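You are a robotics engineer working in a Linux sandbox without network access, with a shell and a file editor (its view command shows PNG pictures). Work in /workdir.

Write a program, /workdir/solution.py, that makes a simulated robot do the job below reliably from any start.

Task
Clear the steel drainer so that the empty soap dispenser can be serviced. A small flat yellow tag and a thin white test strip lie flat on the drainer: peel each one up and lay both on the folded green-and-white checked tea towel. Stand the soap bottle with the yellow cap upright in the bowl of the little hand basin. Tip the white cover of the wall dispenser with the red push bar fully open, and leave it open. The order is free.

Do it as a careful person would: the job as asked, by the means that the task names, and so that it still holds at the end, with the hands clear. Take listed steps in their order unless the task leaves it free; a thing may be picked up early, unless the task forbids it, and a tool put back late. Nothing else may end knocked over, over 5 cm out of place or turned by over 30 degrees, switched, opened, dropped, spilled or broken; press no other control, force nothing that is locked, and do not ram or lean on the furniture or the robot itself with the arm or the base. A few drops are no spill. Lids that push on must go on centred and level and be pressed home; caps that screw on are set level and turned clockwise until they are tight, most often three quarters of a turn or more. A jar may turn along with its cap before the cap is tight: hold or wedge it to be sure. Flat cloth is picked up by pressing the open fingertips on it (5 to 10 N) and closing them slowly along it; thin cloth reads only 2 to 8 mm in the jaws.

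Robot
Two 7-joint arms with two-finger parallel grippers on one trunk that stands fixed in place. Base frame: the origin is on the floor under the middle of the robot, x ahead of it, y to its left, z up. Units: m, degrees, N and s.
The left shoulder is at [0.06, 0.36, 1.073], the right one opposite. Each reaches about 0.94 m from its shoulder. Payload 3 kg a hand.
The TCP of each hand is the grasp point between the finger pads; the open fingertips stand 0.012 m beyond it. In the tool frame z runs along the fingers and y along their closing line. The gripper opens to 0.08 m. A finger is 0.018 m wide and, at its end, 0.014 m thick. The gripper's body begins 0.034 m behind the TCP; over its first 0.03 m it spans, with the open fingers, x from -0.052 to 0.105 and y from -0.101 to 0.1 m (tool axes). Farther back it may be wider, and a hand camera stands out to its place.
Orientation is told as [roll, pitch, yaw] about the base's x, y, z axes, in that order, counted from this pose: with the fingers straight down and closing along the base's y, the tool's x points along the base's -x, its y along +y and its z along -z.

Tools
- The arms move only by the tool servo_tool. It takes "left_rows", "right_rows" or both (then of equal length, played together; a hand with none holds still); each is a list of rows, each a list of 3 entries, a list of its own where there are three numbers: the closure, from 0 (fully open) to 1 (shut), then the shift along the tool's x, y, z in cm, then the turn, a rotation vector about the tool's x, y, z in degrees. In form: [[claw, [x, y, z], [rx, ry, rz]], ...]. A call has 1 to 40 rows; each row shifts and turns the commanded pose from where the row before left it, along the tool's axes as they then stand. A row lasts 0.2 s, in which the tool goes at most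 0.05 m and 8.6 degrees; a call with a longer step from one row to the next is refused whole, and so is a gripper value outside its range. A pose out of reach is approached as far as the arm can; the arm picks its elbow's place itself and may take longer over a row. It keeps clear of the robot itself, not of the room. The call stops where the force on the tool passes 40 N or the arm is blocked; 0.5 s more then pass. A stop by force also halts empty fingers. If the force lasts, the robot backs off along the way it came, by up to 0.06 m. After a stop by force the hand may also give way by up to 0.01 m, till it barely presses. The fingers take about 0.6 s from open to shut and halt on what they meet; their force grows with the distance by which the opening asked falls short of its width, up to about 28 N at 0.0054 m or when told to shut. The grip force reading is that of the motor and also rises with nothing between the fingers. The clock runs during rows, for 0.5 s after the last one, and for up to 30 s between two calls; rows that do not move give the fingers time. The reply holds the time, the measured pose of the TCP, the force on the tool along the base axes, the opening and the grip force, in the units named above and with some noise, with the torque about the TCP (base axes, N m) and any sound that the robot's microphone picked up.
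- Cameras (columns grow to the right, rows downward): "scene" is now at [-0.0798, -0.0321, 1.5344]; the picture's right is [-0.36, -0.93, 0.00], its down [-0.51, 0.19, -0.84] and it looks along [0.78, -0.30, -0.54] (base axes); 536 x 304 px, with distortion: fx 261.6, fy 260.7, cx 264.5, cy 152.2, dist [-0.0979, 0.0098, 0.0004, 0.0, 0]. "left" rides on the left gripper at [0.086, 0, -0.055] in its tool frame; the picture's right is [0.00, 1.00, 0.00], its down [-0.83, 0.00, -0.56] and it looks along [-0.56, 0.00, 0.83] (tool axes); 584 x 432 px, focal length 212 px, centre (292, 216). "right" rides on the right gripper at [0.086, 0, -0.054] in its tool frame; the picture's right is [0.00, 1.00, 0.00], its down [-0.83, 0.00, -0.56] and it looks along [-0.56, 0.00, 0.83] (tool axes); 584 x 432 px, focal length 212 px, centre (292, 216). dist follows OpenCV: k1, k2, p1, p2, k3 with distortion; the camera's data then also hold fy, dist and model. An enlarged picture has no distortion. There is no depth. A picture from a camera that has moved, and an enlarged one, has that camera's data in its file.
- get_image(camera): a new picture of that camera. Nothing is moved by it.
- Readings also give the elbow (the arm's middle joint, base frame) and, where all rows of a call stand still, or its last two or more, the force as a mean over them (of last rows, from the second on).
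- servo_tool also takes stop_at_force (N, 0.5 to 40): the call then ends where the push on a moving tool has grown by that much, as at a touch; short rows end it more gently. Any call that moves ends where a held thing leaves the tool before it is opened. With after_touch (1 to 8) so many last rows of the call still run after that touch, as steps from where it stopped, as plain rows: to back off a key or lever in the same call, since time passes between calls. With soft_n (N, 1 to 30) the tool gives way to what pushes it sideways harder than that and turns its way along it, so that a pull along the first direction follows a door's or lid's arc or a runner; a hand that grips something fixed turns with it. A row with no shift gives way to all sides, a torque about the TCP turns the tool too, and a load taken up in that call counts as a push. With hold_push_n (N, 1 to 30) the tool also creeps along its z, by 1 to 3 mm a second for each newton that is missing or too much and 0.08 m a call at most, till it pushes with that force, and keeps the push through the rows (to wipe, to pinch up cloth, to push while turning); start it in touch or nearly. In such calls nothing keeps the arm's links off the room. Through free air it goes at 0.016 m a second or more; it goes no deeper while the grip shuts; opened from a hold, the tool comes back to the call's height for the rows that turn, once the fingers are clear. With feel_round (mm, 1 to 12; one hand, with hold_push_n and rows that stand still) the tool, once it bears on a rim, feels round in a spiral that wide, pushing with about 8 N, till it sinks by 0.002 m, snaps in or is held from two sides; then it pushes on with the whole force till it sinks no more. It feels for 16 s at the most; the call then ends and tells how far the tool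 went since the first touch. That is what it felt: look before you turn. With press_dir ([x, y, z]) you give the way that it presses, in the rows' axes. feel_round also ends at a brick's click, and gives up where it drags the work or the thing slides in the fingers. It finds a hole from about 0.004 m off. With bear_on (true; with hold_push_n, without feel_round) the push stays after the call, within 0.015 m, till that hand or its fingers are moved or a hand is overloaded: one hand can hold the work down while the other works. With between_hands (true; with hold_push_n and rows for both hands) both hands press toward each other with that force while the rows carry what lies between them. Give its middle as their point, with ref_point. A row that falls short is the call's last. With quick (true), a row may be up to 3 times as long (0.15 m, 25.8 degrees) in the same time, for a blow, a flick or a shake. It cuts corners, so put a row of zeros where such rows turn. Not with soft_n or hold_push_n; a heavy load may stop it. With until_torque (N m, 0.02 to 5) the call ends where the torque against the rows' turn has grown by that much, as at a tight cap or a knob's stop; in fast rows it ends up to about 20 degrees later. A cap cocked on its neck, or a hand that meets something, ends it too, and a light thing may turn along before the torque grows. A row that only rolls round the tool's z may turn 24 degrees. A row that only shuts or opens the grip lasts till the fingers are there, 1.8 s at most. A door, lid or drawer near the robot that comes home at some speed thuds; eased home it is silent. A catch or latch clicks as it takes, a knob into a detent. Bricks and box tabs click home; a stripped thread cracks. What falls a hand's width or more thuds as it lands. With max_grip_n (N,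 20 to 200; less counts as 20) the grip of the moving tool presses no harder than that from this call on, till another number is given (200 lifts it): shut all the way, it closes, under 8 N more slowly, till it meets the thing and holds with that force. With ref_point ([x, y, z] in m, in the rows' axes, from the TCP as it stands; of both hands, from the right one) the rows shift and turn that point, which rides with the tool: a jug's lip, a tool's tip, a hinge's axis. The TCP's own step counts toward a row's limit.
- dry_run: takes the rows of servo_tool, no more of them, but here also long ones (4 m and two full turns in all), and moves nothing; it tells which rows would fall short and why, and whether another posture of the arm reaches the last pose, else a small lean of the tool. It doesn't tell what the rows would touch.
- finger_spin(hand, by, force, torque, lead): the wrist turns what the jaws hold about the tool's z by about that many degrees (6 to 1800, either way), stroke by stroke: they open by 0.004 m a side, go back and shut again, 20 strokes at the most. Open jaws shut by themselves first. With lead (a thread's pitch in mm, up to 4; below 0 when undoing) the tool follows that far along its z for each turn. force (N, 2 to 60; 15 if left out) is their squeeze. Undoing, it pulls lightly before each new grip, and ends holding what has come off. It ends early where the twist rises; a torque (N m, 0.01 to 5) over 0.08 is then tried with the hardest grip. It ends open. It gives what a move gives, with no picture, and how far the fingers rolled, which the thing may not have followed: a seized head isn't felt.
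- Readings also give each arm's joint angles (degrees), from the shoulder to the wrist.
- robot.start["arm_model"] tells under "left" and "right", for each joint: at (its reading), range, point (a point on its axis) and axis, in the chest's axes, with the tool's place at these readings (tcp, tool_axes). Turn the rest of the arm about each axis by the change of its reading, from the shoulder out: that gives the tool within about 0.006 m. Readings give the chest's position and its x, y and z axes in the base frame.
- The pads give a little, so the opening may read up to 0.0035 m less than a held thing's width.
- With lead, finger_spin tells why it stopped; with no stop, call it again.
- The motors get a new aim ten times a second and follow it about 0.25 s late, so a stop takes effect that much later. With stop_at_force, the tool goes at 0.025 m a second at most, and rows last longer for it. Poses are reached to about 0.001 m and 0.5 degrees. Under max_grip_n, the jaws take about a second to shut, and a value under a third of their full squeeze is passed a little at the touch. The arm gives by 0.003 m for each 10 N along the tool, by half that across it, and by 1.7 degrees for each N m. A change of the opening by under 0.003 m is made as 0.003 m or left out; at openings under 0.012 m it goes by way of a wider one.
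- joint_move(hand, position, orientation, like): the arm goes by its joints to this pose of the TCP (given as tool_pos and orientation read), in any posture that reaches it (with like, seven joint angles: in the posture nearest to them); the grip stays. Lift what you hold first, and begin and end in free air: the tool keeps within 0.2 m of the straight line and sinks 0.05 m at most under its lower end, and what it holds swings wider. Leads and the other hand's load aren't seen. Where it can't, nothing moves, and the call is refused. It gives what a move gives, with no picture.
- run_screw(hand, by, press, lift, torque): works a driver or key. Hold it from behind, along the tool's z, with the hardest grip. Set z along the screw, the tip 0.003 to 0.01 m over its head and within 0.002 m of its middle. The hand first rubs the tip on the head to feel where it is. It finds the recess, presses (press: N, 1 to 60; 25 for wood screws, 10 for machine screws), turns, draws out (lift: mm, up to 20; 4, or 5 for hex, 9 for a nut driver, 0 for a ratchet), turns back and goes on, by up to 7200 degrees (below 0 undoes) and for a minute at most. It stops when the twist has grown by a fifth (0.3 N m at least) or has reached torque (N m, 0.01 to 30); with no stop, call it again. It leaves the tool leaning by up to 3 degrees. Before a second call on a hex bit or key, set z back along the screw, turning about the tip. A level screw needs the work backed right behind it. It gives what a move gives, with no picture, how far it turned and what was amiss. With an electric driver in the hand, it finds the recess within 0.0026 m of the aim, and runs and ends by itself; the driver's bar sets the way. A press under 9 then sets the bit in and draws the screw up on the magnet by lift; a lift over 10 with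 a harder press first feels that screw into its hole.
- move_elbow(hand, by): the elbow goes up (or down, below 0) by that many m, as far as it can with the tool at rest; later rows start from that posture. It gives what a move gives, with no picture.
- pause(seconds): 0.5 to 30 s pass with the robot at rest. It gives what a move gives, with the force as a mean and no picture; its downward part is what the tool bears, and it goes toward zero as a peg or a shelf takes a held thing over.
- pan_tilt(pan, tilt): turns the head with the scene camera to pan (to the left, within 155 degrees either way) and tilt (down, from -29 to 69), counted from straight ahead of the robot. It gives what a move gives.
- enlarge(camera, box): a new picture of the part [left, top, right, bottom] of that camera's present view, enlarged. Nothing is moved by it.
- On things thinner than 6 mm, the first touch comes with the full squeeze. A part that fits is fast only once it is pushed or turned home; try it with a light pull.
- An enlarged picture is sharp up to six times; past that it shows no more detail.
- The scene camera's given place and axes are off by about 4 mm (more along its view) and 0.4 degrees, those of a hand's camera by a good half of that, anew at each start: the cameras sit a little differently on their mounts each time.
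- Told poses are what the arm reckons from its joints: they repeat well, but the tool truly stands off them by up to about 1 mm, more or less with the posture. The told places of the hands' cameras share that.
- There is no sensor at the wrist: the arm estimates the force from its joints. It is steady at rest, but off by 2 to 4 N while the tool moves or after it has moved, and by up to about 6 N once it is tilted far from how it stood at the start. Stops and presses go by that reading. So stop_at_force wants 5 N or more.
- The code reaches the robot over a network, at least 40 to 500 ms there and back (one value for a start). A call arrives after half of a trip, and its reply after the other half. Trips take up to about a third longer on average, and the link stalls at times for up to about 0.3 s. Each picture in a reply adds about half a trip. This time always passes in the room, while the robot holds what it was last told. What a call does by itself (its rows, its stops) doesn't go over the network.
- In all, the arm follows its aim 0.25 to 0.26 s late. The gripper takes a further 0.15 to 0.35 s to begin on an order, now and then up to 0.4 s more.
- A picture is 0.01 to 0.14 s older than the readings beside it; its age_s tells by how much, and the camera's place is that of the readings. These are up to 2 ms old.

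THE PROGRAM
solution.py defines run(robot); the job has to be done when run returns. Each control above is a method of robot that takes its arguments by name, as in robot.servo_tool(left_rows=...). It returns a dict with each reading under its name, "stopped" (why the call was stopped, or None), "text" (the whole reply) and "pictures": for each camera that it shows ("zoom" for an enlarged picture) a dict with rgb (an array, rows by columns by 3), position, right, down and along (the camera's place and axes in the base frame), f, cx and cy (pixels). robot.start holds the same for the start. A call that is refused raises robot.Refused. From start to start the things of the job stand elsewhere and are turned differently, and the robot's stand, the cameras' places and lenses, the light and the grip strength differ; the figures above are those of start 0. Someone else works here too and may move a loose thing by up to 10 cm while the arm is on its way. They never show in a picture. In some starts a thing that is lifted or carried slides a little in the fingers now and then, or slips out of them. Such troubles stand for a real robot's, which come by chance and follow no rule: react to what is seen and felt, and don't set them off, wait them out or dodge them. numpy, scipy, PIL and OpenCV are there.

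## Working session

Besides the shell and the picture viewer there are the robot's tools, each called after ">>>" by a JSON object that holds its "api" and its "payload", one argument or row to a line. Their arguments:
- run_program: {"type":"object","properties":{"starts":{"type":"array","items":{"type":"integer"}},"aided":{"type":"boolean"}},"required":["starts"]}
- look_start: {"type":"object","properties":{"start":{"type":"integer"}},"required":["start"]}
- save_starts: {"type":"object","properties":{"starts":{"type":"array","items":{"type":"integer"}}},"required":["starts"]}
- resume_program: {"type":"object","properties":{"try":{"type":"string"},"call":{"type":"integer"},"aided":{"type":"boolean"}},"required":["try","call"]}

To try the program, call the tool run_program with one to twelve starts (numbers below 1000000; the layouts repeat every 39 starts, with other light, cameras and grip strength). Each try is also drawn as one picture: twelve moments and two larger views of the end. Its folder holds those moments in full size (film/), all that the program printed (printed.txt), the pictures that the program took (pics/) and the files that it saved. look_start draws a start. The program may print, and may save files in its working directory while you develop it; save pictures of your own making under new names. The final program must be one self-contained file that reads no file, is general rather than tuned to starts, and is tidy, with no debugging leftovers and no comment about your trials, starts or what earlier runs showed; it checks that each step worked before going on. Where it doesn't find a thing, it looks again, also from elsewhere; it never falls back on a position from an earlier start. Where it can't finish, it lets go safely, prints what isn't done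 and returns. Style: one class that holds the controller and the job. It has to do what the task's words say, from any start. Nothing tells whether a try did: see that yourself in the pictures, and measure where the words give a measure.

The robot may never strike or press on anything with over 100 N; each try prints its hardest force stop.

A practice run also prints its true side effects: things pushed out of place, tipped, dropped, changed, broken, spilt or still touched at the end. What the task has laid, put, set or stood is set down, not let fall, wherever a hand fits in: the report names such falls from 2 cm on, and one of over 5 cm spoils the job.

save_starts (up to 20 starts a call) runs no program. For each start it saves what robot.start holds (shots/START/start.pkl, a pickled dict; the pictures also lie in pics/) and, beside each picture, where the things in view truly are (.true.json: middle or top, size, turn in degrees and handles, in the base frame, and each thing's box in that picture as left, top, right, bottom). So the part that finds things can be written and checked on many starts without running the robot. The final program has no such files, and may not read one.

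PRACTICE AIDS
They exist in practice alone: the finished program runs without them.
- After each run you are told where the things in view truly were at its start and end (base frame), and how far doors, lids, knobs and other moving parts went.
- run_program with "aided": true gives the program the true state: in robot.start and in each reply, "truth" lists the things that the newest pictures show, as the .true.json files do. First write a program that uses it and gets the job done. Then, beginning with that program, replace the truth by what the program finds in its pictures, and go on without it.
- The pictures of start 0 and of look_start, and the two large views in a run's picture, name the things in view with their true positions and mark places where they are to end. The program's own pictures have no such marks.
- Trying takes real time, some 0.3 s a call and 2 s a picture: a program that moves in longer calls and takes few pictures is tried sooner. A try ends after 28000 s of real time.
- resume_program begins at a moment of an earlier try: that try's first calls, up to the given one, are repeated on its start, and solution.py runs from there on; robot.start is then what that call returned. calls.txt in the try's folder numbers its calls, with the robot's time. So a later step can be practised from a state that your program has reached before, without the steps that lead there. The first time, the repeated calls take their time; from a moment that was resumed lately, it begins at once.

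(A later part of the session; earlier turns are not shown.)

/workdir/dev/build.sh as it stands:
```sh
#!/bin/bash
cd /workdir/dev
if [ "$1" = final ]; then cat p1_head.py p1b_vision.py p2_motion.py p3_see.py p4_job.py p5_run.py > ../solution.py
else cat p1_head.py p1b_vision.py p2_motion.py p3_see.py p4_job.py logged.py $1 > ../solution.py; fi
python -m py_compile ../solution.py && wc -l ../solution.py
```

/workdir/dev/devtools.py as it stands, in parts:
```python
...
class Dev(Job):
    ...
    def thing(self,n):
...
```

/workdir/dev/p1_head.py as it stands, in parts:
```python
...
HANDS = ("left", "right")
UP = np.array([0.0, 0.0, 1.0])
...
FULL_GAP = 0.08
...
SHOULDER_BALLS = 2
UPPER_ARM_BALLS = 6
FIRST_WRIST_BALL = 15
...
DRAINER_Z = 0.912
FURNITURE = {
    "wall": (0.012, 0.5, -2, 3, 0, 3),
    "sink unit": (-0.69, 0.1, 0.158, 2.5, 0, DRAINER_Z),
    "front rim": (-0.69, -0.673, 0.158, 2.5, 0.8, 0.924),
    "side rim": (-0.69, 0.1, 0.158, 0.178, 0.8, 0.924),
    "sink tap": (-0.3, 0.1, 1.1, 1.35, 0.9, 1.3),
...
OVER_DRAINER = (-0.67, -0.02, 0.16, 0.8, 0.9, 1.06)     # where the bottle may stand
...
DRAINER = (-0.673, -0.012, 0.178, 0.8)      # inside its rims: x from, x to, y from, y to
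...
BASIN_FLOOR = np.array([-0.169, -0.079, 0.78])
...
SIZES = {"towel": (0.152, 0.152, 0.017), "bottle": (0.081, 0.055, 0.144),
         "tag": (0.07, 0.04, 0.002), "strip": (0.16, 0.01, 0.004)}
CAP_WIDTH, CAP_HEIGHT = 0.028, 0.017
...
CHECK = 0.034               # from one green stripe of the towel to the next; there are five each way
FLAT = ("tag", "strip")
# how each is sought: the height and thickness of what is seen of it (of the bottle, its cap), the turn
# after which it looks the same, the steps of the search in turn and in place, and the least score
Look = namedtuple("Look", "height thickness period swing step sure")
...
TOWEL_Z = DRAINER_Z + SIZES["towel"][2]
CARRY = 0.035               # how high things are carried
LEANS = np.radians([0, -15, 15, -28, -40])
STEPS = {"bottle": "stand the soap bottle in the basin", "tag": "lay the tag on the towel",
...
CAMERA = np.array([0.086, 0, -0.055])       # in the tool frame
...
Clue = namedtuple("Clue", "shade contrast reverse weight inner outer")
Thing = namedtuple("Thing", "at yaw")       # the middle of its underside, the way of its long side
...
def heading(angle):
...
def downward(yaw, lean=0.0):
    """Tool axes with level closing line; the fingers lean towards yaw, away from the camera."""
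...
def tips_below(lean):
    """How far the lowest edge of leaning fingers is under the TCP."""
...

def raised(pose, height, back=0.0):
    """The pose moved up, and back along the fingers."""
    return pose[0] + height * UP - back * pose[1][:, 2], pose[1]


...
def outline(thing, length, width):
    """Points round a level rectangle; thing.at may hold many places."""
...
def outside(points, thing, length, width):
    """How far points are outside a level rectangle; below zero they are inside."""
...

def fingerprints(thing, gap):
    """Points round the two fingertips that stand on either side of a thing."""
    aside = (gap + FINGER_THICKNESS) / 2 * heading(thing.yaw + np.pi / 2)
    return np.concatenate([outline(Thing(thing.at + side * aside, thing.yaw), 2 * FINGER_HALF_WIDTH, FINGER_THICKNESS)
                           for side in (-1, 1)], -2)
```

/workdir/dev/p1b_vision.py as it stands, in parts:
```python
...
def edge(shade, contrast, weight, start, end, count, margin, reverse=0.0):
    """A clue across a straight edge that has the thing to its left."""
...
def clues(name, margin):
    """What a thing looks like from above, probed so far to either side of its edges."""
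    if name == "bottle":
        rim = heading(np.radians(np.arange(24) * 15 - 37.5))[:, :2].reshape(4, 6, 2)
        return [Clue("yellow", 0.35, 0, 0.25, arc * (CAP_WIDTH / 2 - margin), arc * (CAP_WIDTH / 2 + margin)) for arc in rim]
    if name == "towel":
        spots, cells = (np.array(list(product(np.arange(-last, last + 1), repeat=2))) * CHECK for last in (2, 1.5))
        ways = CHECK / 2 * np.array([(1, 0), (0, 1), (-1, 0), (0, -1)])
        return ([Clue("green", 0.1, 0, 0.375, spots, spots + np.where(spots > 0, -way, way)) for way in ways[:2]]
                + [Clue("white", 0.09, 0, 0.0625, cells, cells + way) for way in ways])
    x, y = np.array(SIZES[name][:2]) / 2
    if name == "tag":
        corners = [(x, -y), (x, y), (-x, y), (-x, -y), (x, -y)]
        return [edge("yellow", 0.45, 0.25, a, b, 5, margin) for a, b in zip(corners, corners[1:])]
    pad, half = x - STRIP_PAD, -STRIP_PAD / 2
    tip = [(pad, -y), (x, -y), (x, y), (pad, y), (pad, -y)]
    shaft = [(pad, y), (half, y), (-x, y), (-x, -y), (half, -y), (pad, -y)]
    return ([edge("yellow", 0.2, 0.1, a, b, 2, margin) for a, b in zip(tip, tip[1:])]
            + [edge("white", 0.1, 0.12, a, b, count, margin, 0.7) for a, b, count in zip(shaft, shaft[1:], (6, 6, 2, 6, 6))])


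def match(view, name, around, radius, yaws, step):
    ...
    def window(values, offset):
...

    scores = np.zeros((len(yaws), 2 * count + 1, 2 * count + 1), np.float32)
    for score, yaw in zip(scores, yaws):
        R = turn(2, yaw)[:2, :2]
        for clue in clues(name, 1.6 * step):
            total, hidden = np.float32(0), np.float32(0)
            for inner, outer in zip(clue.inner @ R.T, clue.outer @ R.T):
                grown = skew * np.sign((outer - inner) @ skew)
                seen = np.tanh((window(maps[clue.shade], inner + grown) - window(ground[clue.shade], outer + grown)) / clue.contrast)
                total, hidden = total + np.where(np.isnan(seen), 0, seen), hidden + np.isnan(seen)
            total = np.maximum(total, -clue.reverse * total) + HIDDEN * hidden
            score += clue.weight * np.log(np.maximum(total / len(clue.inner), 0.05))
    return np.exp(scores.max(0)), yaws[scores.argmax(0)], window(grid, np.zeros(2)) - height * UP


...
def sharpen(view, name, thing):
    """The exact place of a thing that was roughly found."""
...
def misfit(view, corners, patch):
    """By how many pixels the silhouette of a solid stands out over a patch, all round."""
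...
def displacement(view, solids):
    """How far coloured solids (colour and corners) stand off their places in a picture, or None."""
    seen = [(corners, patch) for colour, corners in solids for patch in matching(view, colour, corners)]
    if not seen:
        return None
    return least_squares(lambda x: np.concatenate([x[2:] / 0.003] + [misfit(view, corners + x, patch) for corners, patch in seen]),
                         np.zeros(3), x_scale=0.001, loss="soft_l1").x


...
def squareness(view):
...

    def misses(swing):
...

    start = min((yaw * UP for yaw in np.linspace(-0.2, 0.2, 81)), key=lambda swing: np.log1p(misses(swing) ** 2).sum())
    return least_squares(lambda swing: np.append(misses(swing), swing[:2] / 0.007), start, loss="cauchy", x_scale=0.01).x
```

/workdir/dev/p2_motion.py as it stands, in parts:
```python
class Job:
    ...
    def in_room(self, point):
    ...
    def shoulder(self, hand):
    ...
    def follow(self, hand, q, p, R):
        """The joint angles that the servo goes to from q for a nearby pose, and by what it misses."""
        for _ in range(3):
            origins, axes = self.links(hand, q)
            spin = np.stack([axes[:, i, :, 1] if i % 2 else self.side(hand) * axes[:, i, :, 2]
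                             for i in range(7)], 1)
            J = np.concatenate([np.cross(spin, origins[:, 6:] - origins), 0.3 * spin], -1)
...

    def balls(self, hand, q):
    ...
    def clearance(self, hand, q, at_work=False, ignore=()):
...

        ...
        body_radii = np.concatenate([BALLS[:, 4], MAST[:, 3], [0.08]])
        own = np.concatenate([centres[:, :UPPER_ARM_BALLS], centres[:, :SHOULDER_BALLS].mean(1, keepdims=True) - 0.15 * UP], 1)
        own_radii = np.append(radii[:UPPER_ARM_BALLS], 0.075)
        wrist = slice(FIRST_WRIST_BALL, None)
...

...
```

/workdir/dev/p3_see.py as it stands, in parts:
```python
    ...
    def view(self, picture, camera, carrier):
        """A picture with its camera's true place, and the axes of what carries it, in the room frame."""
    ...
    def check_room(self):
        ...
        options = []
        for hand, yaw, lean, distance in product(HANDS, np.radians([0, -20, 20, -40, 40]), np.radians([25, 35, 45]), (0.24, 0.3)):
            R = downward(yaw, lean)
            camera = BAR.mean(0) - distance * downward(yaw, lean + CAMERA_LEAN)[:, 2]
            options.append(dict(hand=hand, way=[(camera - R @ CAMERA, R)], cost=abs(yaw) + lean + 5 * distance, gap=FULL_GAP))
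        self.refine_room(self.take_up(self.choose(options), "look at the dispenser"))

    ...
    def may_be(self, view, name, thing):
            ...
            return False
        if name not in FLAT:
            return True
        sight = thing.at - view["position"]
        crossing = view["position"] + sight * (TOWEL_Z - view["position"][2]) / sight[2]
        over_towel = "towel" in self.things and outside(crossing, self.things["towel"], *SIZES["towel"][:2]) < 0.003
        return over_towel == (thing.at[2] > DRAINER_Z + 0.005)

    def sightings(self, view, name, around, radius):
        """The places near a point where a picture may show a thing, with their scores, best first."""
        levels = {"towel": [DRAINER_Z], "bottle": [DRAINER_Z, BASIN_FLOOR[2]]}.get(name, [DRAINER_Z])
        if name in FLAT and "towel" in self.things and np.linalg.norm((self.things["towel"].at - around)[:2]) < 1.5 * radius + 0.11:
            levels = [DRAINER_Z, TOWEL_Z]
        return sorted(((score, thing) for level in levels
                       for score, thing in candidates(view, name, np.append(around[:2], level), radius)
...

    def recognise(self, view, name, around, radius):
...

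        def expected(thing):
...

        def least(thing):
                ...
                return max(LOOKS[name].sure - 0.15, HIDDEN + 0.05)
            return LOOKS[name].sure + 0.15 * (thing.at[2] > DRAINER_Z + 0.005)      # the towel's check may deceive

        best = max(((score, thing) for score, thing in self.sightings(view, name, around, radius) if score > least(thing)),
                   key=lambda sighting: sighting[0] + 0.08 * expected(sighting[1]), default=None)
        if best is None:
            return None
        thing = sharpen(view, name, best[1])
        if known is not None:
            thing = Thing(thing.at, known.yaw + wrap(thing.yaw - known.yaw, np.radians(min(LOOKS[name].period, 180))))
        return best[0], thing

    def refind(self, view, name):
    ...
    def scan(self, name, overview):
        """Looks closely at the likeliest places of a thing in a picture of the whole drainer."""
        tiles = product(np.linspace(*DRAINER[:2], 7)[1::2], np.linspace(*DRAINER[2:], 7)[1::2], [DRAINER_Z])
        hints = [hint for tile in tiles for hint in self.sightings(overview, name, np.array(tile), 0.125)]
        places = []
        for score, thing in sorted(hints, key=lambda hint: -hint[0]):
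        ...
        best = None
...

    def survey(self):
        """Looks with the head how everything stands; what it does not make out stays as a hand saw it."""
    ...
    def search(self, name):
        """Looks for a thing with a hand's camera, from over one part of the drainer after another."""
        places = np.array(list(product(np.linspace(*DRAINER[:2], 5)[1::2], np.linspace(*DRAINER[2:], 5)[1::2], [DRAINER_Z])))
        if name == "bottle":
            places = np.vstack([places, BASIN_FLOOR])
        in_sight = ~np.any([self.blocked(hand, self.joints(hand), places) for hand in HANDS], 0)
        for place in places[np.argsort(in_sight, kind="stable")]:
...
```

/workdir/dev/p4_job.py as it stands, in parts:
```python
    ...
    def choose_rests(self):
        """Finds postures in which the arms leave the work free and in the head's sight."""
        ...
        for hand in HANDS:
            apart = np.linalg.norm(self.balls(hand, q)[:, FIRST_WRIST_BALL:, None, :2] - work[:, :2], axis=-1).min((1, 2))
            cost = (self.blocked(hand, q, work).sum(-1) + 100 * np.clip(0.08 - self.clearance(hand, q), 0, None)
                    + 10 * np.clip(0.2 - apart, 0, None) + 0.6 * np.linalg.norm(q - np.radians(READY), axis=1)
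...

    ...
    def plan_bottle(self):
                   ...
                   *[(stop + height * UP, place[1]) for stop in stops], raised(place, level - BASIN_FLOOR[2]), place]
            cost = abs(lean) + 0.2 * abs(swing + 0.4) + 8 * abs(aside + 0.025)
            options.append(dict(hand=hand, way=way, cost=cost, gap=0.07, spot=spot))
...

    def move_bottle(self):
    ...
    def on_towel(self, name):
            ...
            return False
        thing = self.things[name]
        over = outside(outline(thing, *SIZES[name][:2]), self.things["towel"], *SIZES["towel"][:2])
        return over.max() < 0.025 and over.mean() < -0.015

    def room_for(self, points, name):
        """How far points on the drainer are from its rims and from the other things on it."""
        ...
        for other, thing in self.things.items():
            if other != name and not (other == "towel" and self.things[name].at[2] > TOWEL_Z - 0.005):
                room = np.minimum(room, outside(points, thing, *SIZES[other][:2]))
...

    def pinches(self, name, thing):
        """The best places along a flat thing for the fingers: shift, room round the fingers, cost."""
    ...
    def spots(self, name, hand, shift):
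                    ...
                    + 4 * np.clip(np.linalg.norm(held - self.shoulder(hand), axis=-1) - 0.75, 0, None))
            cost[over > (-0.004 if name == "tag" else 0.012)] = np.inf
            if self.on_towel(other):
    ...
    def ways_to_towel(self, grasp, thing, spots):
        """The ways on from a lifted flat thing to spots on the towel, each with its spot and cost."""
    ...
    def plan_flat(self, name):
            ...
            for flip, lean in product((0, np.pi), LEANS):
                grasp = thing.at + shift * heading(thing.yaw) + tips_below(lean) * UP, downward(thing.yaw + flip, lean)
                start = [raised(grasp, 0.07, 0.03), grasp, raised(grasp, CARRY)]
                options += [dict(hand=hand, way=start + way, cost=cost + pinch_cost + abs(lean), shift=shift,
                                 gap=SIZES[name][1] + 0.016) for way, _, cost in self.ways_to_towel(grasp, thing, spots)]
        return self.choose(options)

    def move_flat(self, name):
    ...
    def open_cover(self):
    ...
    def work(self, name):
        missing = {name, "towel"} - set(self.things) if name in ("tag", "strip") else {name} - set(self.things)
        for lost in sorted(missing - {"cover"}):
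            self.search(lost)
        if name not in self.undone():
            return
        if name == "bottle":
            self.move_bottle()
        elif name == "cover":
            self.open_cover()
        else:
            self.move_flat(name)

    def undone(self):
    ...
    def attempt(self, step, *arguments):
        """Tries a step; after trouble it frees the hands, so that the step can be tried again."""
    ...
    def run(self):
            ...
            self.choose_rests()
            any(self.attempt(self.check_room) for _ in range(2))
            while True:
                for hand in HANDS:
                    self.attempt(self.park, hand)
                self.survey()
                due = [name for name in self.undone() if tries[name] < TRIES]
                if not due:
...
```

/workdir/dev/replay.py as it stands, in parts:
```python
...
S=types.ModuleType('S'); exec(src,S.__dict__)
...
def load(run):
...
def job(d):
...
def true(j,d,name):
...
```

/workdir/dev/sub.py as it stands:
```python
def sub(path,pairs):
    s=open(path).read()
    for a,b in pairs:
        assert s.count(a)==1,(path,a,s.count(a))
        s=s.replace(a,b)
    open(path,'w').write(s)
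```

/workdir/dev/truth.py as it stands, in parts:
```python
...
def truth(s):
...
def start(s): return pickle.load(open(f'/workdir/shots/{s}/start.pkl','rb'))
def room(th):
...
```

```bash
cd /workdir/dev; python - <<'E'
from sub import sub
sub('p3_see.py',[('''        if name not in FLAT:
            return True
        sight = thing.at - view["position"]
        crossing = view["position"] + sight * (TOWEL_Z - view["position"][2]) / sight[2]
        over_towel = "towel" in self.things and outside(crossing, self.things["towel"], *SIZES["towel"][:2]) < 0.003
        return over_towel == (thing.at[2] > DRAINER_Z + 0.005)
''','''        if name not in FLAT or "towel" not in self.things:
            return True
        sight = thing.at - view["position"]
        crossing = view["position"] + sight * (TOWEL_Z - view["position"][2]) / sight[2]
        off_towel = outside(crossing, self.things["towel"], *SIZES["towel"][:2])
        return (off_towel if towel_high(thing) else -off_towel) < 0.012     # at the edge it may lie aslant
'''),
('''        levels = {"towel": [DRAINER_Z], "bottle": [DRAINER_Z, BASIN_FLOOR[2]]}.get(name, [DRAINER_Z])
        if name in FLAT and "towel" in self.things and np.linalg.norm((self.things["towel"].at - around)[:2]) < 1.5 * radius + 0.11:
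            levels = [DRAINER_Z, TOWEL_Z]
''','''        levels, towel = [DRAINER_Z], self.things.get("towel")
        if name == "bottle":
            levels.append(BASIN_FLOOR[2])
        elif name in FLAT and towel and np.linalg.norm((towel.at - around)[:2]) < 1.5 * radius + 0.11:
            levels.append(TOWEL_Z)
'''),
('''0.15 * (thing.at[2] > DRAINER_Z + 0.005)      #''','''0.15 * towel_high(thing)      #''')])
sub('p1_head.py',[('''def fingerprints(''','''def towel_high(thing):
    return thing.at[2] > TOWEL_Z - 0.005


def fingerprints('''),
('''FLAT = ("tag", "strip")
''','''FLAT = ("tag", "strip")
OVERHANG = {"tag": -0.004, "strip": 0.012}      # the most that each is meant to stand out over the towel
''')])
sub('p4_job.py',[('''        thing = self.things[name]
        over = outside(outline(thing, *SIZES[name][:2]), self.things["towel"], *SIZES["towel"][:2])
        return over.max() < 0.025 and over.mean() < -0.015
''','''        edge = outline(self.things[name], *SIZES[name][:2])
        if name == "strip" and self.on_towel("tag") and outside(edge, self.things["tag"], *SIZES["tag"][:2]).min() < -0.006:
            return False
        over = outside(edge, self.things["towel"], *SIZES["towel"][:2])
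        return over.max() < OVERHANG[name] + 0.013 and over.mean() < -0.015
'''),
('''self.things[name].at[2] > TOWEL_Z - 0.005''','''towel_high(self.things[name])'''),
('''cost[over > (-0.004 if name == "tag" else 0.012)]''','''cost[over > OVERHANG[name]]''')])
E
./build.sh final; cd ..; python -m pyflakes solution.py; python -m pycodestyle --version; awk 'length>120{print FILENAME":"FNR": "length}' dev/p1_head.py dev/p1b_vision.py dev/p2_motion.py dev/p3_see.py dev/p4_job.py; python - <<'E'
import re,ast
src=open('/workdir/solution.py').read()
names=set(re.findall(r'^([A-Z_][A-Za-z_]+)(?:, ([A-Z_]+))? =',src,re.M)); names={n for p in names for n in p if n}
names|=set(re.findall(r'def (\w+)',src))
print([n for n in names if len(re.findall(r'\b'+n+r'\b',src))<2])
E
```

```text
1292 ../solution.py
dev/p1b_vision.py:32: 125
dev/p1b_vision.py:46: 125
dev/p1b_vision.py:78: 133
dev/p1b_vision.py:155: 131
dev/p1b_vision.py:192: 121
dev/p2_motion.py:144: 127
dev/p3_see.py:82: 130
dev/p3_see.py:85: 126
dev/p3_see.py:149: 123
dev/p3_see.py:224: 125
dev/p4_job.py:12: 122
dev/p4_job.py:125: 124
dev/p4_job.py:187: 121
['__init__']
python3.13: No module named pyflakes
python3.13: No module named pycodestyle
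```

```bash
cd /workdir/dev; python - <<'E'
from sub import sub
sub('p1b_vision.py',[('''        return [Clue("yellow", 0.35, 0, 0.25, arc * (CAP_WIDTH / 2 - margin), arc * (CAP_WIDTH / 2 + margin)) for arc in rim]
''','''        return [Clue("yellow", 0.35, 0, 0.25, arc * (CAP_WIDTH / 2 - margin), arc * (CAP_WIDTH / 2 + margin))
                for arc in rim]
'''),
('''            + [edge("white", 0.1, 0.12, a, b, count, margin, 0.7) for a, b, count in zip(shaft, shaft[1:], (6, 6, 2, 6, 6))])
''','''            + [edge("white", 0.1, 0.12, a, b, count, margin, 0.7)
               for a, b, count in zip(shaft, shaft[1:], (6, 6, 2, 6, 6))])
'''),
('''                seen = np.tanh((window(maps[clue.shade], inner + grown) - window(ground[clue.shade], outer + grown)) / clue.contrast)
''','''                rise = window(maps[clue.shade], inner + grown) - window(ground[clue.shade], outer + grown)
                seen = np.tanh(rise / clue.contrast)
'''),
('''    return least_squares(lambda x: np.concatenate([x[2:] / 0.003] + [misfit(view, corners + x, patch) for corners, patch in seen]),
                         np.zeros(3), x_scale=0.001, loss="soft_l1").x
''','''
    def misses(shift):
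        return np.concatenate([shift[2:] / 0.003] + [misfit(view, corners + shift, patch) for corners, patch in seen])

    return least_squares(misses, np.zeros(3), x_scale=0.001, loss="soft_l1").x
'''),
('''    return least_squares(lambda swing: np.append(misses(swing), swing[:2] / 0.007), start, loss="cauchy", x_scale=0.01).x
''','''    return least_squares(lambda swing: np.append(misses(swing), swing[:2] / 0.007), start,
                         loss="cauchy", x_scale=0.01).x
''')])
sub('p2_motion.py',[('''        own = np.concatenate([centres[:, :UPPER_ARM_BALLS], centres[:, :SHOULDER_BALLS].mean(1, keepdims=True) - 0.15 * UP], 1)
''','''        mount = centres[:, :SHOULDER_BALLS].mean(1, keepdims=True) - 0.15 * UP
        own = np.concatenate([centres[:, :UPPER_ARM_BALLS], mount], 1)
''')])
sub('p3_see.py',[('''        for hand, yaw, lean, distance in product(HANDS, np.radians([0, -20, 20, -40, 40]), np.radians([25, 35, 45]), (0.24, 0.3)):
''','''        for hand, yaw, lean, distance in product(HANDS, np.radians([0, -20, 20, -40, 40]),
                                                 np.radians([25, 35, 45]), (0.24, 0.3)):
'''),
('''            options.append(dict(hand=hand, way=[(camera - R @ CAMERA, R)], cost=abs(yaw) + lean + 5 * distance, gap=FULL_GAP))
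''','''            options.append(dict(hand=hand, way=[(camera - R @ CAMERA, R)], gap=FULL_GAP,
                                cost=abs(yaw) + lean + 5 * distance))
'''),
('''        best = max(((score, thing) for score, thing in self.sightings(view, name, around, radius) if score > least(thing)),
                   key=lambda sighting: sighting[0] + 0.08 * expected(sighting[1]), default=None)
        if best is None:
            return None
        thing = sharpen(view, name, best[1])
''','''        good = [(score, thing) for score, thing in self.sightings(view, name, around, radius) if score > least(thing)]
        if not good:
            return None
        score, thing = max(good, key=lambda sighting: sighting[0] + 0.08 * expected(sighting[1]))
        thing = sharpen(view, name, thing)
'''),
('''        return best[0], thing
''','''        return score, thing
'''),
('''        tiles = product(np.linspace(*DRAINER[:2], 7)[1::2], np.linspace(*DRAINER[2:], 7)[1::2], [DRAINER_Z])
        hints = [hint for tile in tiles for hint in self.sightings(overview, name, np.array(tile), 0.125)]
''','''        hints = [hint for tile in tiles(3) for hint in self.sightings(overview, name, tile, 0.125)]
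'''),
('''        places = np.array(list(product(np.linspace(*DRAINER[:2], 5)[1::2], np.linspace(*DRAINER[2:], 5)[1::2], [DRAINER_Z])))
        if name == "bottle":
            places = np.vstack([places, BASIN_FLOOR])
''','''        places = np.vstack([tiles(2), BASIN_FLOOR]) if name == "bottle" else tiles(2)
''')])
sub('p1_head.py',[('''def towel_high(''','''def tiles(count):
    """The middles of so many by so many equal parts of the drainer."""
    x, y = (np.linspace(low, high, 2 * count + 1)[1::2] for low, high in (DRAINER[:2], DRAINER[2:]))
    return np.array(list(product(x, y, [DRAINER_Z])))


def towel_high(''')])
sub('p4_job.py',[('''            apart = np.linalg.norm(self.balls(hand, q)[:, FIRST_WRIST_BALL:, None, :2] - work[:, :2], axis=-1).min((1, 2))
''','''            wrist = self.balls(hand, q)[:, FIRST_WRIST_BALL:, None, :2]
            apart = np.linalg.norm(wrist - work[:, :2], axis=-1).min((1, 2))
'''),
('''        if name == "strip" and self.on_towel("tag") and outside(edge, self.things["tag"], *SIZES["tag"][:2]).min() < -0.006:
            return False
''','''        if name == "strip" and self.on_towel("tag"):
            if outside(edge, self.things["tag"], *SIZES["tag"][:2]).min() < -0.006:
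                return False
'''),
('''                grasp = thing.at + shift * heading(thing.yaw) + tips_below(lean) * UP, downward(thing.yaw + flip, lean)
''','''                at = thing.at + shift * heading(thing.yaw) + tips_below(lean) * UP
                grasp = at, downward(thing.yaw + flip, lean)
'''),
('''                options += [dict(hand=hand, way=start + way, cost=cost + pinch_cost + abs(lean), shift=shift,
                                 gap=SIZES[name][1] + 0.016) for way, _, cost in self.ways_to_towel(grasp, thing, spots)]
''','''                options += [dict(hand=hand, way=start + way, gap=SIZES[name][1] + 0.016, shift=shift,
                                 cost=cost + pinch_cost + abs(lean))
                            for way, _, cost in self.ways_to_towel(grasp, thing, spots)]
'''),
('''            any(self.attempt(self.check_room) for _ in range(2))
''','''            for _ in range(3):
                if self.attempt(self.check_room):
                    break
'''),
('''                self.survey()
                due''','''                self.attempt(self.survey)
                due'''),
('''        missing = {name, "towel"} - set(self.things) if name in ("tag", "strip") else {name} - set(self.things)
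        for lost in sorted(missing - {"cover"}):
            self.search(lost)
        if name not in self.undone():
            return
        if name == "bottle":
            self.move_bottle()
        elif name == "cover":
            self.open_cover()
        else:
            self.move_flat(name)
''','''        """Does one step of the job, after a search for what the head did not find for it."""
        if name == "cover":
            self.open_cover()
            return
        for needed in ("towel", name) if name in FLAT else (name,):
            if needed not in self.things:
                self.search(needed)
        if name not in self.undone():
            return
        if name == "bottle":
            self.move_bottle()
        else:
            self.move_flat(name)
''')])
E
./build.sh final;  awk 'length>120{print FILENAME":"FNR": "length}' p1_head.py p1b_vision.py p2_motion.py p3_see.py p4_job.py; cat plancheck.py; nproc
```

```text
1313 ../solution.py
import sys,time,numpy as np
from truth import *
src=''.join(open(f'/workdir/dev/{f}').read() for f in ('p1_head.py','p2_motion.py','p4_job.py'))
exec(src)
np.set_printoptions(precision=3,suppress=True,linewidth=200)
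class R: pass
def setq(j,h,q): j.state=dict(j.state); j.state[h+'_joint angles']=np.degrees(q).tolist()
def endq(j,p):
    q=p['q'][None]; w=p['way']
    for a,b in zip(w,w[1:]):
        P,Rr=between(a,b,steps(a,b,0.02,0.1))
        for i in range(len(P)): q,_=j.follow(p['hand'],q,P[i:i+1],Rr[i:i+1])
    return q[0]
for s in map(int,sys.argv[1:]):
    r=R(); r.start=start(s); j=Job(r); th=truth(s); j.axes,j.origin=room(th); ry=np.arctan2(j.axes[1,0],j.axes[0,0])
    for k,n in dict(tag='plastic code tag',strip='sanitiser test stick',towel='folded tea towel',bottle='hand soap refill').items():
        p=j.in_room(th[n]['centre']); p[2]=0.912; j.things[k]=Thing(p,np.radians(th[n]['yaw'])-ry)
    j.boxes['bottle']=(-0.67,-0.02,0.16,0.8,0.9,1.06)
    j.choose_rests(); out=f"{s:2d} rest {np.degrees(j.rest['left'][:2]).round()} {np.degrees(j.rest['right'][:2]).round()}"
    for h in HANDS:
        try: n=len(j.route(h,j.rest[h]))
        except Trouble: n='X'
        out+=f' {n}'; setq(j,h,j.rest[h])
    for name in STEPS:
        t0=time.time()
        if name in('tag','strip') and not j.pinches(name,j.things[name]):
            out+=' CRAMPED'; t=j.things[name]; j.things[name]=Thing(t.at+[0.025,0.025,0],t.yaw)
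        p=j.plan_bottle() if name=='bottle' else j.plan_cover() if name=='cover' else j.plan_flat(name)
        if p is None: out+=f' | {name} NONE {time.time()-t0:.0f}s'; 
        else:
            h=p['hand']; Rr=p['way'][1][1]
            out+=f" | {name} {h[0]} c{p['cost']:.1f} l{np.degrees(np.arcsin(Rr[2,0])):.0f} r{1000*p['room']:.0f} p{np.degrees(p['play']):.0f} {time.time()-t0:.0f}s"
            try: n1=len(j.route(h,p['q']))
            except Trouble: n1='X'
            if name=='bottle': p=dict(p,way=p['way']+p['way'][-2:-4:-1])
            setq(j,h,endq(j,p))
        if name=='bottle': j.things['bottle']=Thing(BASIN_FLOOR,0); j.boxes.pop('bottle')
        elif name=='cover': j.boxes['cover']=OPEN_COVER
        elif p:
            g,pl=p['way'][1],p['way'][4]; Rz=pl[1]@g[1].T; t=j.things[name]
            j.things[name]=Thing(pl[0]+Rz@(t.at-g[0]),t.yaw+np.arctan2(Rz[1,0],Rz[0,0]))
            out+=' o%.0f'%(1000*outside(outline(j.things[name],*SIZES[name][:2]),j.things['towel'],0.153,0.153).max())+('' if j.on_towel(name) else ' OFF')
        if p:
            try: n2=len(j.route(h,j.rest[h]))
            except Trouble: n2='X'
            out+=f' {n1}{n2}'; setq(j,h,j.rest[h])
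    print(out,flush=True)
2
```

```bash
cd /workdir/dev; cat > movecheck.py <<'E'
import sys,time,numpy as np
from truth import *
exec(''.join(open(f'/workdir/dev/{f}').read() for f in ('p1_head.py','p1b_vision.py','p2_motion.py','p3_see.py','p4_job.py')))
class R: pass
def setq(j,h,q): j.state=dict(j.state); j.state[h+'_joint angles']=np.degrees(q).tolist()
N=dict(tag='plastic code tag',strip='sanitiser test stick',towel='folded tea towel',bottle='hand soap refill')
def fits(j,name,t):
    o=outline(t,*SIZES[name][:2]); return j.room_for(o,name)>0.005
for s in map(int,sys.argv[1:]):
    r=R(); r.start=start(s); j=Job(r); th=truth(s); j.axes,j.origin=room(th); ry=np.arctan2(j.axes[1,0],j.axes[0,0]); rng=np.random.default_rng(s)
    base={}
    for k,n in N.items():
        p=j.in_room(th[n]['centre']); p[2]=0.912; base[k]=Thing(p,np.radians(th[n]['yaw'])-ry)
    j.choose_rests()
    for h in HANDS: setq(j,h,j.rest[h])
    out=f'{s:2d}'
    for moved,step in (('bottle','bottle'),('bottle','bottle'),('tag','tag'),('strip','strip'),('towel','tag')):
        j.things=dict(base); j.boxes=dict(FURNITURE,bottle=OVER_DRAINER)
        if step!='bottle': j.things['bottle']=Thing(BASIN_FLOOR,0); j.boxes.pop('bottle')
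        for _ in range(30):
            t=Thing(base[moved].at+0.09*heading(rng.uniform(0,7)),base[moved].yaw)
            if fits(j,moved,t): break
        else: continue
        j.things[moved]=t; t0=time.time()
        if step!='bottle' and not j.pinches(step,j.things[step]): out+=f' | {moved} cramped'; continue
        p=j.plan_bottle() if step=='bottle' else j.plan_flat(step)
        out+=f" | {moved} "+(f"NONE {t.at[:2].round(2)}" if p is None else f"r{1000*p['room']:.0f} p{np.degrees(p['play']):.0f}")+f" {time.time()-t0:.0f}s"
    print(out,flush=True)
E
export OMP_NUM_THREADS=1 OPENBLAS_NUM_THREADS=1; (python movecheck.py $(seq 0 2 38) > /tmp/mc0.txt 2>&1 &) ; python movecheck.py $(seq 1 2 38) > /tmp/mc1.txt 2>&1; sleep 20; cat /tmp/mc0.txt /tmp/mc1.txt | sort -n | grep -E "NONE|Error|cramped"; cat /tmp/mc0.txt /tmp/mc1.txt | wc -l
```

```text
 5 | bottle r17 p30 5s | bottle r13 p32 2s | tag r33 p25 1s | strip r33 p23 0s | towel NONE [-0.21  0.57] 0s
14 | bottle r11 p23 1s | bottle r17 p23 2s | tag NONE [-0.27  0.39] 0s | strip r32 p24 1s | towel r40 p24 2s
16 | bottle r17 p14 14s | bottle r17 p15 17s | tag r40 p28 1s | strip cramped | towel r32 p17 2s
26 | bottle r17 p24 4s | bottle NONE [-0.14  0.36] 0s | tag r44 p36 1s | strip r32 p16 12s | towel r44 p33 1s
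27 | bottle r17 p34 4s | bottle r13 p23 1s | tag r43 p35 1s | strip r44 p29 1s | towel cramped
31 | bottle r17 p36 8s | bottle r17 p36 8s | tag cramped | strip r32 p28 1s | towel cramped
37 | bottle r17 p31 13s | bottle r17 p31 14s | tag r24 p23 1s | strip r33 p18 0s | towel NONE [-0.24  0.68] 0s
38
```

```bash
cd /workdir/dev; cat > far.py <<'E'
import sys,time,numpy as np
from truth import *
exec(''.join(open(f'/workdir/dev/{f}').read() for f in ('p1_head.py','p1b_vision.py','p2_motion.py','p3_see.py','p4_job.py')))
class R: pass
def setq(j,h,q): j.state=dict(j.state); j.state[h+'_joint angles']=np.degrees(q).tolist()
N=dict(tag='plastic code tag',strip='sanitiser test stick',towel='folded tea towel',bottle='hand soap refill')
L0=LEANS
for s,moved,step,at in ((5,'towel','tag',(-0.21,0.57)),(5,'towel','strip',(-0.21,0.57)),(14,'tag','tag',(-0.27,0.39)),(26,'bottle','bottle',(-0.14,0.36)),(37,'towel','tag',(-0.24,0.68)),(37,'towel','strip',(-0.24,0.68))):
    r=R(); r.start=start(s); j=Job(r); th=truth(s); j.axes,j.origin=room(th); ry=np.arctan2(j.axes[1,0],j.axes[0,0])
    for k,n in N.items():
        p=j.in_room(th[n]['centre']); p[2]=0.912; j.things[k]=Thing(p,np.radians(th[n]['yaw'])-ry)
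    j.choose_rests()
    for h in HANDS: setq(j,h,j.rest[h])
    if step!='bottle': j.things['bottle']=Thing(BASIN_FLOOR,0); j.boxes.pop('bottle')
    d0=min(np.linalg.norm((j.things[moved].at-j.shoulder(h))[:2]) for h in HANDS)
    j.things[moved]=t=Thing(np.append(at,0.912),j.things[moved].yaw)
    out=f"{s} {moved} {step} dist {d0:.2f} -> {[round(np.linalg.norm((t.at-j.shoulder(h))[:2]),2) for h in HANDS]}"
    for extra in ([],[-52],[28],[40],[-62]):
        LEANS=np.append(L0,np.radians(extra))
        p=j.plan_bottle() if step=='bottle' else j.plan_flat(step)
        out+=f" | {extra} "+("NONE" if p is None else f"{p['hand'][0]} r{1000*p['room']:.0f} p{np.degrees(p['play']):.0f} c{p['cost']:.1f}")
    print(out,flush=True)
for s in range(39):
    r=R(); r.start=start(s); j=Job(r); th=truth(s); j.axes,j.origin=room(th)
    print(s,*['%.2f'%min(np.linalg.norm((j.in_room(th[n]['centre'])-j.shoulder(h))[:2]) for h in HANDS) for n in N.values()],end=' | ')
E
python far.py
```

```text
5 towel tag dist 0.91 -> [np.float64(1.17), np.float64(1.0)] | [] NONE | [-52] NONE | [28] NONE | [40] NONE | [-62] NONE
5 towel strip dist 0.91 -> [np.float64(1.17), np.float64(1.0)] | [] NONE | [-52] NONE | [28] NONE | [40] NONE | [-62] NONE
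14 tag tag dist 0.85 -> [np.float64(0.92), np.float64(0.88)] | [] NONE | [-52] l r14 p17 c1.4 | [28] NONE | [40] NONE | [-62] NONE
26 bottle bottle dist 0.73 -> [np.float64(0.8), np.float64(0.97)] | [] NONE | [-52] NONE | [28] NONE | [40] NONE | [-62] NONE
37 towel tag dist 0.92 -> [np.float64(1.01), np.float64(0.95)] | [] NONE | [-52] r r13 p16 c2.1 | [28] NONE | [40] NONE | [-62] r r6 p8 c1.9
37 towel strip dist 0.92 -> [np.float64(1.01), np.float64(0.95)] | [] NONE | [-52] r r14 p8 c2.5 | [28] NONE | [40] NONE | [-62] NONE
0 0.64 0.71 0.77 0.80 | 1 0.28 0.56 0.74 0.29 | 2 0.33 0.43 0.74 0.45 | 3 0.62 0.73 0.85 0.71 | 4 0.55 0.53 0.80 0.61 | 5 0.50 0.80 0.91 0.76 | 6 0.79 0.59 0.82 0.70 | 7 0.61 0.38 0.70 0.46 | 8 0.51 0.51 0.65 0.47 | 9 0.48 0.34 0.71 0.52 | 10 0.44 0.46 0.45 0.68 | 11 0.33 0.21 0.31 0.56 | 12 0.66 0.40 0.49 0.55 | 13 0.44 0.29 0.61 0.59 | 14 0.85 0.73 0.84 0.85 | 15 0.37 0.37 0.79 0.54 | 16 0.39 0.51 0.76 0.60 | 17 0.42 0.27 0.72 0.47 | 18 0.43 0.30 0.72 0.62 | 19 0.46 0.52 0.64 0.57 | 20 0.46 0.31 0.72 0.55 | 21 0.37 0.50 0.44 0.76 | 22 0.31 0.28 0.71 0.47 | 23 0.41 0.49 0.74 0.58 | 24 0.42 0.28 0.71 0.63 | 25 0.52 0.38 0.66 0.54 | 26 0.50 0.41 0.74 0.73 | 27 0.48 0.59 0.77 0.75 | 28 0.40 0.28 0.64 0.40 | 29 0.33 0.43 0.67 0.54 | 30 0.50 0.62 0.70 0.39 | 31 0.58 0.65 0.81 0.64 | 32 0.39 0.52 0.72 0.36 | 33 0.61 0.42 0.64 0.61 | 34 0.35 0.29 0.67 0.46 | 35 0.43 0.61 0.80 0.61 | 36 0.54 0.35 0.61 0.55 | 37 0.43 0.69 0.92 0.61 | 38 0.45 0.38 0.80 0.35 | 
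```

```bash
cd /workdir/dev; python - <<'E'
from sub import sub
sub('p1_head.py',[('LEANS = np.radians([0, -15, 15, -28, -40])','LEANS = np.radians([0, -15, 15, -28, -40, -52])'),
('''def raised(''','''def lean_cost(lean):
    """Upright fingers grip best; the greatest lean is only for the edge of the reach."""
    return abs(lean) + 3 * (lean == LEANS[-1])


def raised(''')])
sub('p4_job.py',[('cost = abs(lean) + 0.2 * abs(swing','cost = lean_cost(lean) + 0.2 * abs(swing'),('cost=cost + pinch_cost + abs(lean))','cost=cost + pinch_cost + lean_cost(lean))')])
E
cat > exp.py <<'E'

_Dev=Dev
class Dev(_Dev):
    def undone(self): return [n for n in super().undone() if n!='cover']
def lean_cost(lean): return 3*(lean!=LEANS[-1])
E
./build.sh exp.py
```

```text
1409 ../solution.py
```

>>> {"api": "run_program", "payload": {
  "starts": [14,37,3],
  "aided": true
}}

```text
start 14: the program ran to its end; ended at 198 s after 142 calls; force stops 0; side effects: none; picture: runs/030_start14/film.png
truly, at the start (base frame, m): plastic code tag middle [0.836, 0.014, 0.913], turned 142.0 degrees; folded tea towel middle [0.893, 0.27, 0.92], turned 60.0 degrees; sanitiser test stick middle [0.709, 0.021, 0.914], turned 98.0 degrees; hand soap refill middle [0.89, -0.155, 0.984], turned 149.0 degrees; hand basin top [0.623, -0.463, 0.78], turned -135.0 degrees; hand soap dispenser cover middle [0.757, -0.485, 1.306], turned to 0.0 degrees (shut 0.0, open 85.0)
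truly, at the end (base frame, m): plastic code tag middle [0.866, 0.251, 0.93], turned 146.0 degrees; folded tea towel middle [0.893, 0.27, 0.92], turned 60.0 degrees; sanitiser test stick middle [0.908, 0.295, 0.931], turned 122.0 degrees; hand soap refill middle [0.606, -0.48, 0.852], turned 113.0 degrees; hand soap dispenser cover middle [0.757, -0.485, 1.306], turned to 0.0 degrees (shut 0.0, open 85.0)
truly, parts that move: hand soap dispenser cover turns from 0 (shut) to 85 (open) degrees: 0 at the start, 0 to 0 on the way, 0 at the end; hand soap push bar slides from 0 (shut) to 12 (open) mm: -0 at the start, -0 to -0 on the way, -0 at the end; hand sanitiser dispenser cover turns from 0 (shut) to 85 (open) degrees: 0 at the start, 0 to 0 on the way, 0 at the end; hand sanitiser push bar slides from 0 (shut) to 12 (open) mm: -0 at the start, -0 to -0 on the way, -0 at the end
The job is done.
room err [0.4 4.7] yaw 0.26 -> [0.3 0.4]  | []

start 37: the program ran to its end; ended at 380 s after 320 calls; force stops 0; side effects: none; picture: runs/030_start37/film.png
truly, at the start (base frame, m): plastic code tag middle [0.473, -0.227, 0.913], turned -43.0 degrees; folded tea towel middle [0.957, -0.172, 0.92], turned -64.0 degrees; sanitiser test stick middle [0.67, 0.047, 0.914], turned -145.0 degrees; hand soap refill middle [0.652, -0.225, 0.984], turned 108.0 degrees; hand basin top [0.482, -0.675, 0.78], turned -135.0 degrees; hand soap dispenser cover middle [0.616, -0.698, 1.306], turned to 0.0 degrees (shut 0.0, open 85.0)
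truly, at the end (base frame, m): plastic code tag middle [0.94, -0.203, 0.93], turned -21.0 degrees; folded tea towel middle [0.957, -0.172, 0.92], turned -64.0 degrees; sanitiser test stick middle [0.93, -0.139, 0.931], turned -143.0 degrees; hand soap refill middle [0.441, -0.713, 0.852], turned 110.0 degrees; hand basin top [0.482, -0.675, 0.78], turned -135.0 degrees; hand soap dispenser cover middle [0.616, -0.698, 1.306], turned to 0.0 degrees (shut 0.0, open 85.0)
truly, parts that move: hand soap dispenser cover turns from 0 (shut) to 85 (open) degrees: 0 at the start, 0 to 0 on the way, 0 at the end; hand sanitiser dispenser cover turns from 0 (shut) to 85 (open) degrees: 0 at the start, 0 to 0 on the way, 0 at the end; hand soap push bar slides from 0 (shut) to 12 (open) mm: -0 at the start, -0 to -0 on the way, -0 at the end; hand sanitiser push bar slides from 0 (shut) to 12 (open) mm: -0 at the start, -0 to -0 on the way, -0 at the end; right door of the right wall cupboard slides from 0 (shut) to 380 (open) mm: 0 at the start, 0 to 0 on the way, 0 at the end
Trouble: the bottle is not in the fingers.
The job is done.
room err [-12.9  -3.1] yaw -0.09 -> [-1.6 -0.7]  | []

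start 3: the program ran to its end; ended at 177 s after 136 calls; force stops 0; side effects: none; picture: runs/030_start3/film.png
truly, at the start (base frame, m): plastic code tag middle [0.672, -0.284, 0.913], turned -133.0 degrees; folded tea towel middle [0.851, 0.052, 0.92], turned -86.0 degrees; sanitiser test stick middle [0.701, -0.007, 0.914], turned -51.0 degrees; hand soap refill middle [0.753, -0.218, 0.984], turned -106.0 degrees; hand basin top [0.482, -0.675, 0.78], turned -135.0 degrees; hand soap dispenser cover middle [0.616, -0.698, 1.306], turned to 0.0 degrees (shut 0.0, open 85.0)
truly, at the end (base frame, m): plastic code tag middle [0.813, 0.069, 0.93], turned -102.0 degrees; folded tea towel middle [0.851, 0.052, 0.92], turned -86.0 degrees; sanitiser test stick middle [0.88, 0.061, 0.931], turned -59.0 degrees; hand soap refill middle [0.464, -0.694, 0.852], turned -141.0 degrees; hand basin top [0.482, -0.675, 0.78], turned -135.0 degrees; hand soap dispenser cover middle [0.616, -0.698, 1.306], turned to 0.0 degrees (shut 0.0, open 85.0)
truly, parts that move: hand soap dispenser cover turns from 0 (shut) to 85 (open) degrees: 0 at the start, 0 to 0 on the way, 0 at the end; hand soap push bar slides from 0 (shut) to 12 (open) mm: -0 at the start, -0 to -0 on the way, -0 at the end; hand sanitiser dispenser cover turns from 0 (shut) to 85 (open) degrees: 0 at the start, 0 to 0 on the way, 0 at the end; hand sanitiser push bar slides from 0 (shut) to 12 (open) mm: -0 at the start, -0 to -0 on the way, -0 at the end; right door of the right wall cupboard slides from 0 (shut) to 380 (open) mm: 0 at the start, 0 to 0 on the way, 0 at the end
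The job is done.
room err [-4.7  2.2] yaw 0.28 -> [0.1 0.4]  | []
```

```bash
cd /workdir/dev; L=../runs/030_start37/log.txt; grep -B8 -A3 "TROUBLE" $L | cut -c1-210; grep -E "^(PLAN|=== WORK|TOUCH)" $L | tr '\n' ';'; echo; awk '/=== WORK/{w=$3 NR} /joint/{c[w]++} END{for(k in c) print k,c[k]}' $L
```

```text
  t55.0 servo r [-0.39    0.3516  1.1321] q [13, -8, 6, 130, -67, 36, -86] F [0.4 0.4 1.8] g 0.07 0.1 clr 0.072
    see #18 right bottle 1.00 [-0.365  0.361  0.912] 0 err [1 1 0] 0 all [1.0, 0.48, 0.4]
  t56.3 servo r [-0.3655  0.3602  1.0984] q [12, -2, 5, 127, -73, 33, -82] F [-1.3  0.9  2.1] g 0.07 0.0 clr 0.039
    see #19 right bottle 1.00 [-0.367  0.36   0.912] 0 err [0 0 0] 0 all [1.0]
  t57.4 servo r [-0.3658  0.3598  1.0753] q [12, 0, 5, 128, -77, 32, -77] F [-1.   0.7  1.9] g 0.07 0.0 clr 0.015
  t59.0 servo r [-0.3667  0.3611  1.0536] q [12, 2, 5, 128, -81, 32, -72] F [-1.1  0.4  2. ] g 0.07 0.1 clr -0.007
  t60.7 servo r [-0.3666  0.3608  1.0537] q [12, 2, 5, 128, -81, 32, -72] F [-0.1 -0.7  1.7] g 0.026 41.8 clr -0.007
  t61.9 servo r [-0.3669  0.3612  1.0892] q [12, -1, 5, 127, -74, 33, -80] F [-0.8  0.2  0.3] g 0.0 32.8 clr 0.030 stopped in row 2 (right hand): the held thing left the tool; the commanded pose is now the meas
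TROUBLE the bottle is not in the fingers
=== END bottle real 37 {'tag': 0, 'strip': 0, 'towel': 0, 'bottle': 0}
  t64.7 joint r [-0.4525  0.4283  1.2885] q [17, -8, 11, 114, -69, 42, -79] F [1.1 0.9 0.2] g 0.0 32.4 clr 0.118 dq 4 de 0.003
  t65.8 joint r [-0.5866  0.4209  1.4746] q [17, -15, 24, 101, -64, 51, -78] F [ 0.1 -0.8  0.7] g 0.0 32.8 clr 0.135 dq 3 de 0.004
PLAN right cost 1.64 room 0.060 play 54 0.0s;=== WORK bottle;PLAN right cost 0.04 room 0.007 play 21 2.5s;=== WORK bottle;PLAN right cost 0.32 room 0.007 play 27 2.4s;TOUCH 0.012019965513631492;=== WORK tag;PLAN right cost 1.10 room 0.013 play 21 1.2s;TOUCH 0.0005199655136316483;PLAN right cost 0.96 room 0.030 play 20 0.0s;TOUCH 0.00021996551363157035;=== WORK strip;PLAN right cost 1.19 room 0.014 play 20 0.4s;TOUCH 0.002319965513631561;PLAN right cost 1.36 room 0.031 play 13 0.0s;TOUCH 0.002719965513631628;=== WORK strip;PLAN right cost 1.21 room 0.020 play 15 0.2s;TOUCH 0.002319965513631561;PLAN right cost 1.35 room 0.031 play 13 0.0s;TOUCH 0.002319965513631561;=== WORK strip;PLAN right cost 1.35 room 0.031 play 12 0.1s;TOUCH 0.0018199655136316162;PLAN right cost 1.81 room 0.031 play 12 0.0s;TOUCH 0.00241996551363155;=== WORK strip;PLAN right cost 1.48 room 0.031 play 14 0.1s;TOUCH -0.0001800344863683856;PLAN right cost 1.22 room 0.031 play 11 0.0s;TOUCH 0.00361996551363164;
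 10
strip182 18
strip233 14
bottle63 9
tag95 10
bottle30 12
strip134 17
strip279 16
```

```bash
cd /workdir/dev; cat > t2.py <<'E'
import sys
from replay import *
for run in sys.argv[1:]:
    D=load(run)
    for i,d in enumerate(D):
        if d['kind'] in('strip','cover') and d['cam']!='zoom' and all(k in d['things'] for k in('tag','strip','towel')) and (i==0 or D[i-1]['cam']=='zoom'):
            j,v=job(d); out=[]
            for T in (j.things,{k:true(j,d,k) for k in ('tag','strip','towel')}):
                e=S.outline(T['strip'],0.16,0.01); over=S.outside(e,T['towel'],0.152,0.152)
                out.append('max %.3f mean %.3f tag %.3f'%(over.max(),over.mean(),S.outside(e,T['tag'],0.07,0.04).min()))
            print(run,i,d['kind'],' | true '.join(out))
E
python t2.py 030_start37; grep -E "see.*(strip|towel)" ../runs/030_start37/log.txt | cut -c1-110 | sed -n 14,30p
```

```text
030_start37 44 strip max 0.290 mean 0.265 tag 0.309 | true max 0.291 mean 0.267 tag 0.315
030_start37 52 strip max 0.008 mean -0.014 tag 0.014 | true max 0.011 mean -0.016 tag 0.015
030_start37 61 strip max 0.012 mean -0.013 tag 0.015 | true max 0.015 mean -0.015 tag 0.017
030_start37 70 strip max 0.018 mean -0.011 tag 0.008 | true max 0.024 mean -0.010 tag 0.009
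    see #44 right strip 1.00 [-0.546  0.566  0.912] 261 err [0 1 0] 1 all [1.0, 0.64, 0.63]
    see #45 right strip 0.68 [-0.546  0.567  0.912] 260 err [0 2 0] -0 all [0.68, 0.68, 0.68]
    see #46 right towel 0.60 [-0.191  0.608  0.912] 69 err [0 2 1] -2 all [0.6, 0.53, 0.51]
    see #47 right towel 0.65 [-0.194  0.607  0.912] 71 err [-3  1  1] -0 all [0.65, 0.58, 0.55]
    see #47 right strip 0.99 [-0.235  0.622  0.929] 264 err [0 1 0] -1 all [0.99, 0.62, 0.59]
    see #48 zoom towel 0.63 [-0.189  0.606  0.912] 71 err [2 0 1] -0 all [0.63, 0.53, 0.47]
    see #51 zoom strip 0.97 [-0.239  0.618  0.929] 264 err [-4 -2  0] -1 all [0.97, 0.65, 0.49]
    see #52 right strip 0.99 [-0.235  0.622  0.929] 266 err [0 1 0] 1 all [0.99, 0.69, 0.63]
    see #53 right strip 0.68 [-0.235  0.628  0.929] 265 err [0 8 0] -0 all [0.68, 0.54, 0.54]
    see #54 right strip 0.67 [-0.235  0.628  0.929] 265 err [0 7 0] -0 all [0.67, 0.55, 0.54]
    see #55 right towel 0.59 [-0.191  0.608  0.912] 69 err [0 2 1] -2 all [0.59, 0.54, 0.54]
    see #56 right towel 0.66 [-0.194  0.608  0.912] 71 err [-3  2  1] -0 all [0.66, 0.58, 0.58]
    see #56 right strip 0.98 [-0.237  0.617  0.929] 264 err [-1  0  0] -1 all [0.98, 0.64, 0.62]
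    see #57 zoom towel 0.63 [-0.189  0.605  0.912] 70 err [ 2 -1  1] -1 all [0.63, 0.53, 0.46]
    see #60 zoom strip 0.98 [-0.239  0.614  0.929] 264 err [-4 -3  0] -1 all [0.98, 0.73, 0.53]
    see #61 right strip 0.98 [-0.237  0.618  0.929] 264 err [-1  1  0] -1 all [0.98, 0.62, 0.59]
    see #62 right strip 0.69 [-0.235  0.63   0.929] 266 err [ 0 13  0] 1 all [0.69, 0.67, 0.57]
```

```bash
cd /workdir/dev; python - <<'E'
from sub import sub
sub('p4_job.py',[('''        edge = outline(self.things[name], *SIZES[name][:2])
''','''        thing = self.things[name]
        edge = outline(thing, *SIZES[name][:2])
'''),('''        over = outside(edge, self.things["towel"], *SIZES["towel"][:2])
        return over.max() < OVERHANG[name] + 0.013 and over.mean() < -0.015
''','''        middle, *over = outside(np.vstack([thing.at, edge]), self.things["towel"], *SIZES["towel"][:2])
        return middle < -0.012 and max(over) < OVERHANG[name] + 0.013
''')])
E
./build.sh
```

```text
1405 ../solution.py
```

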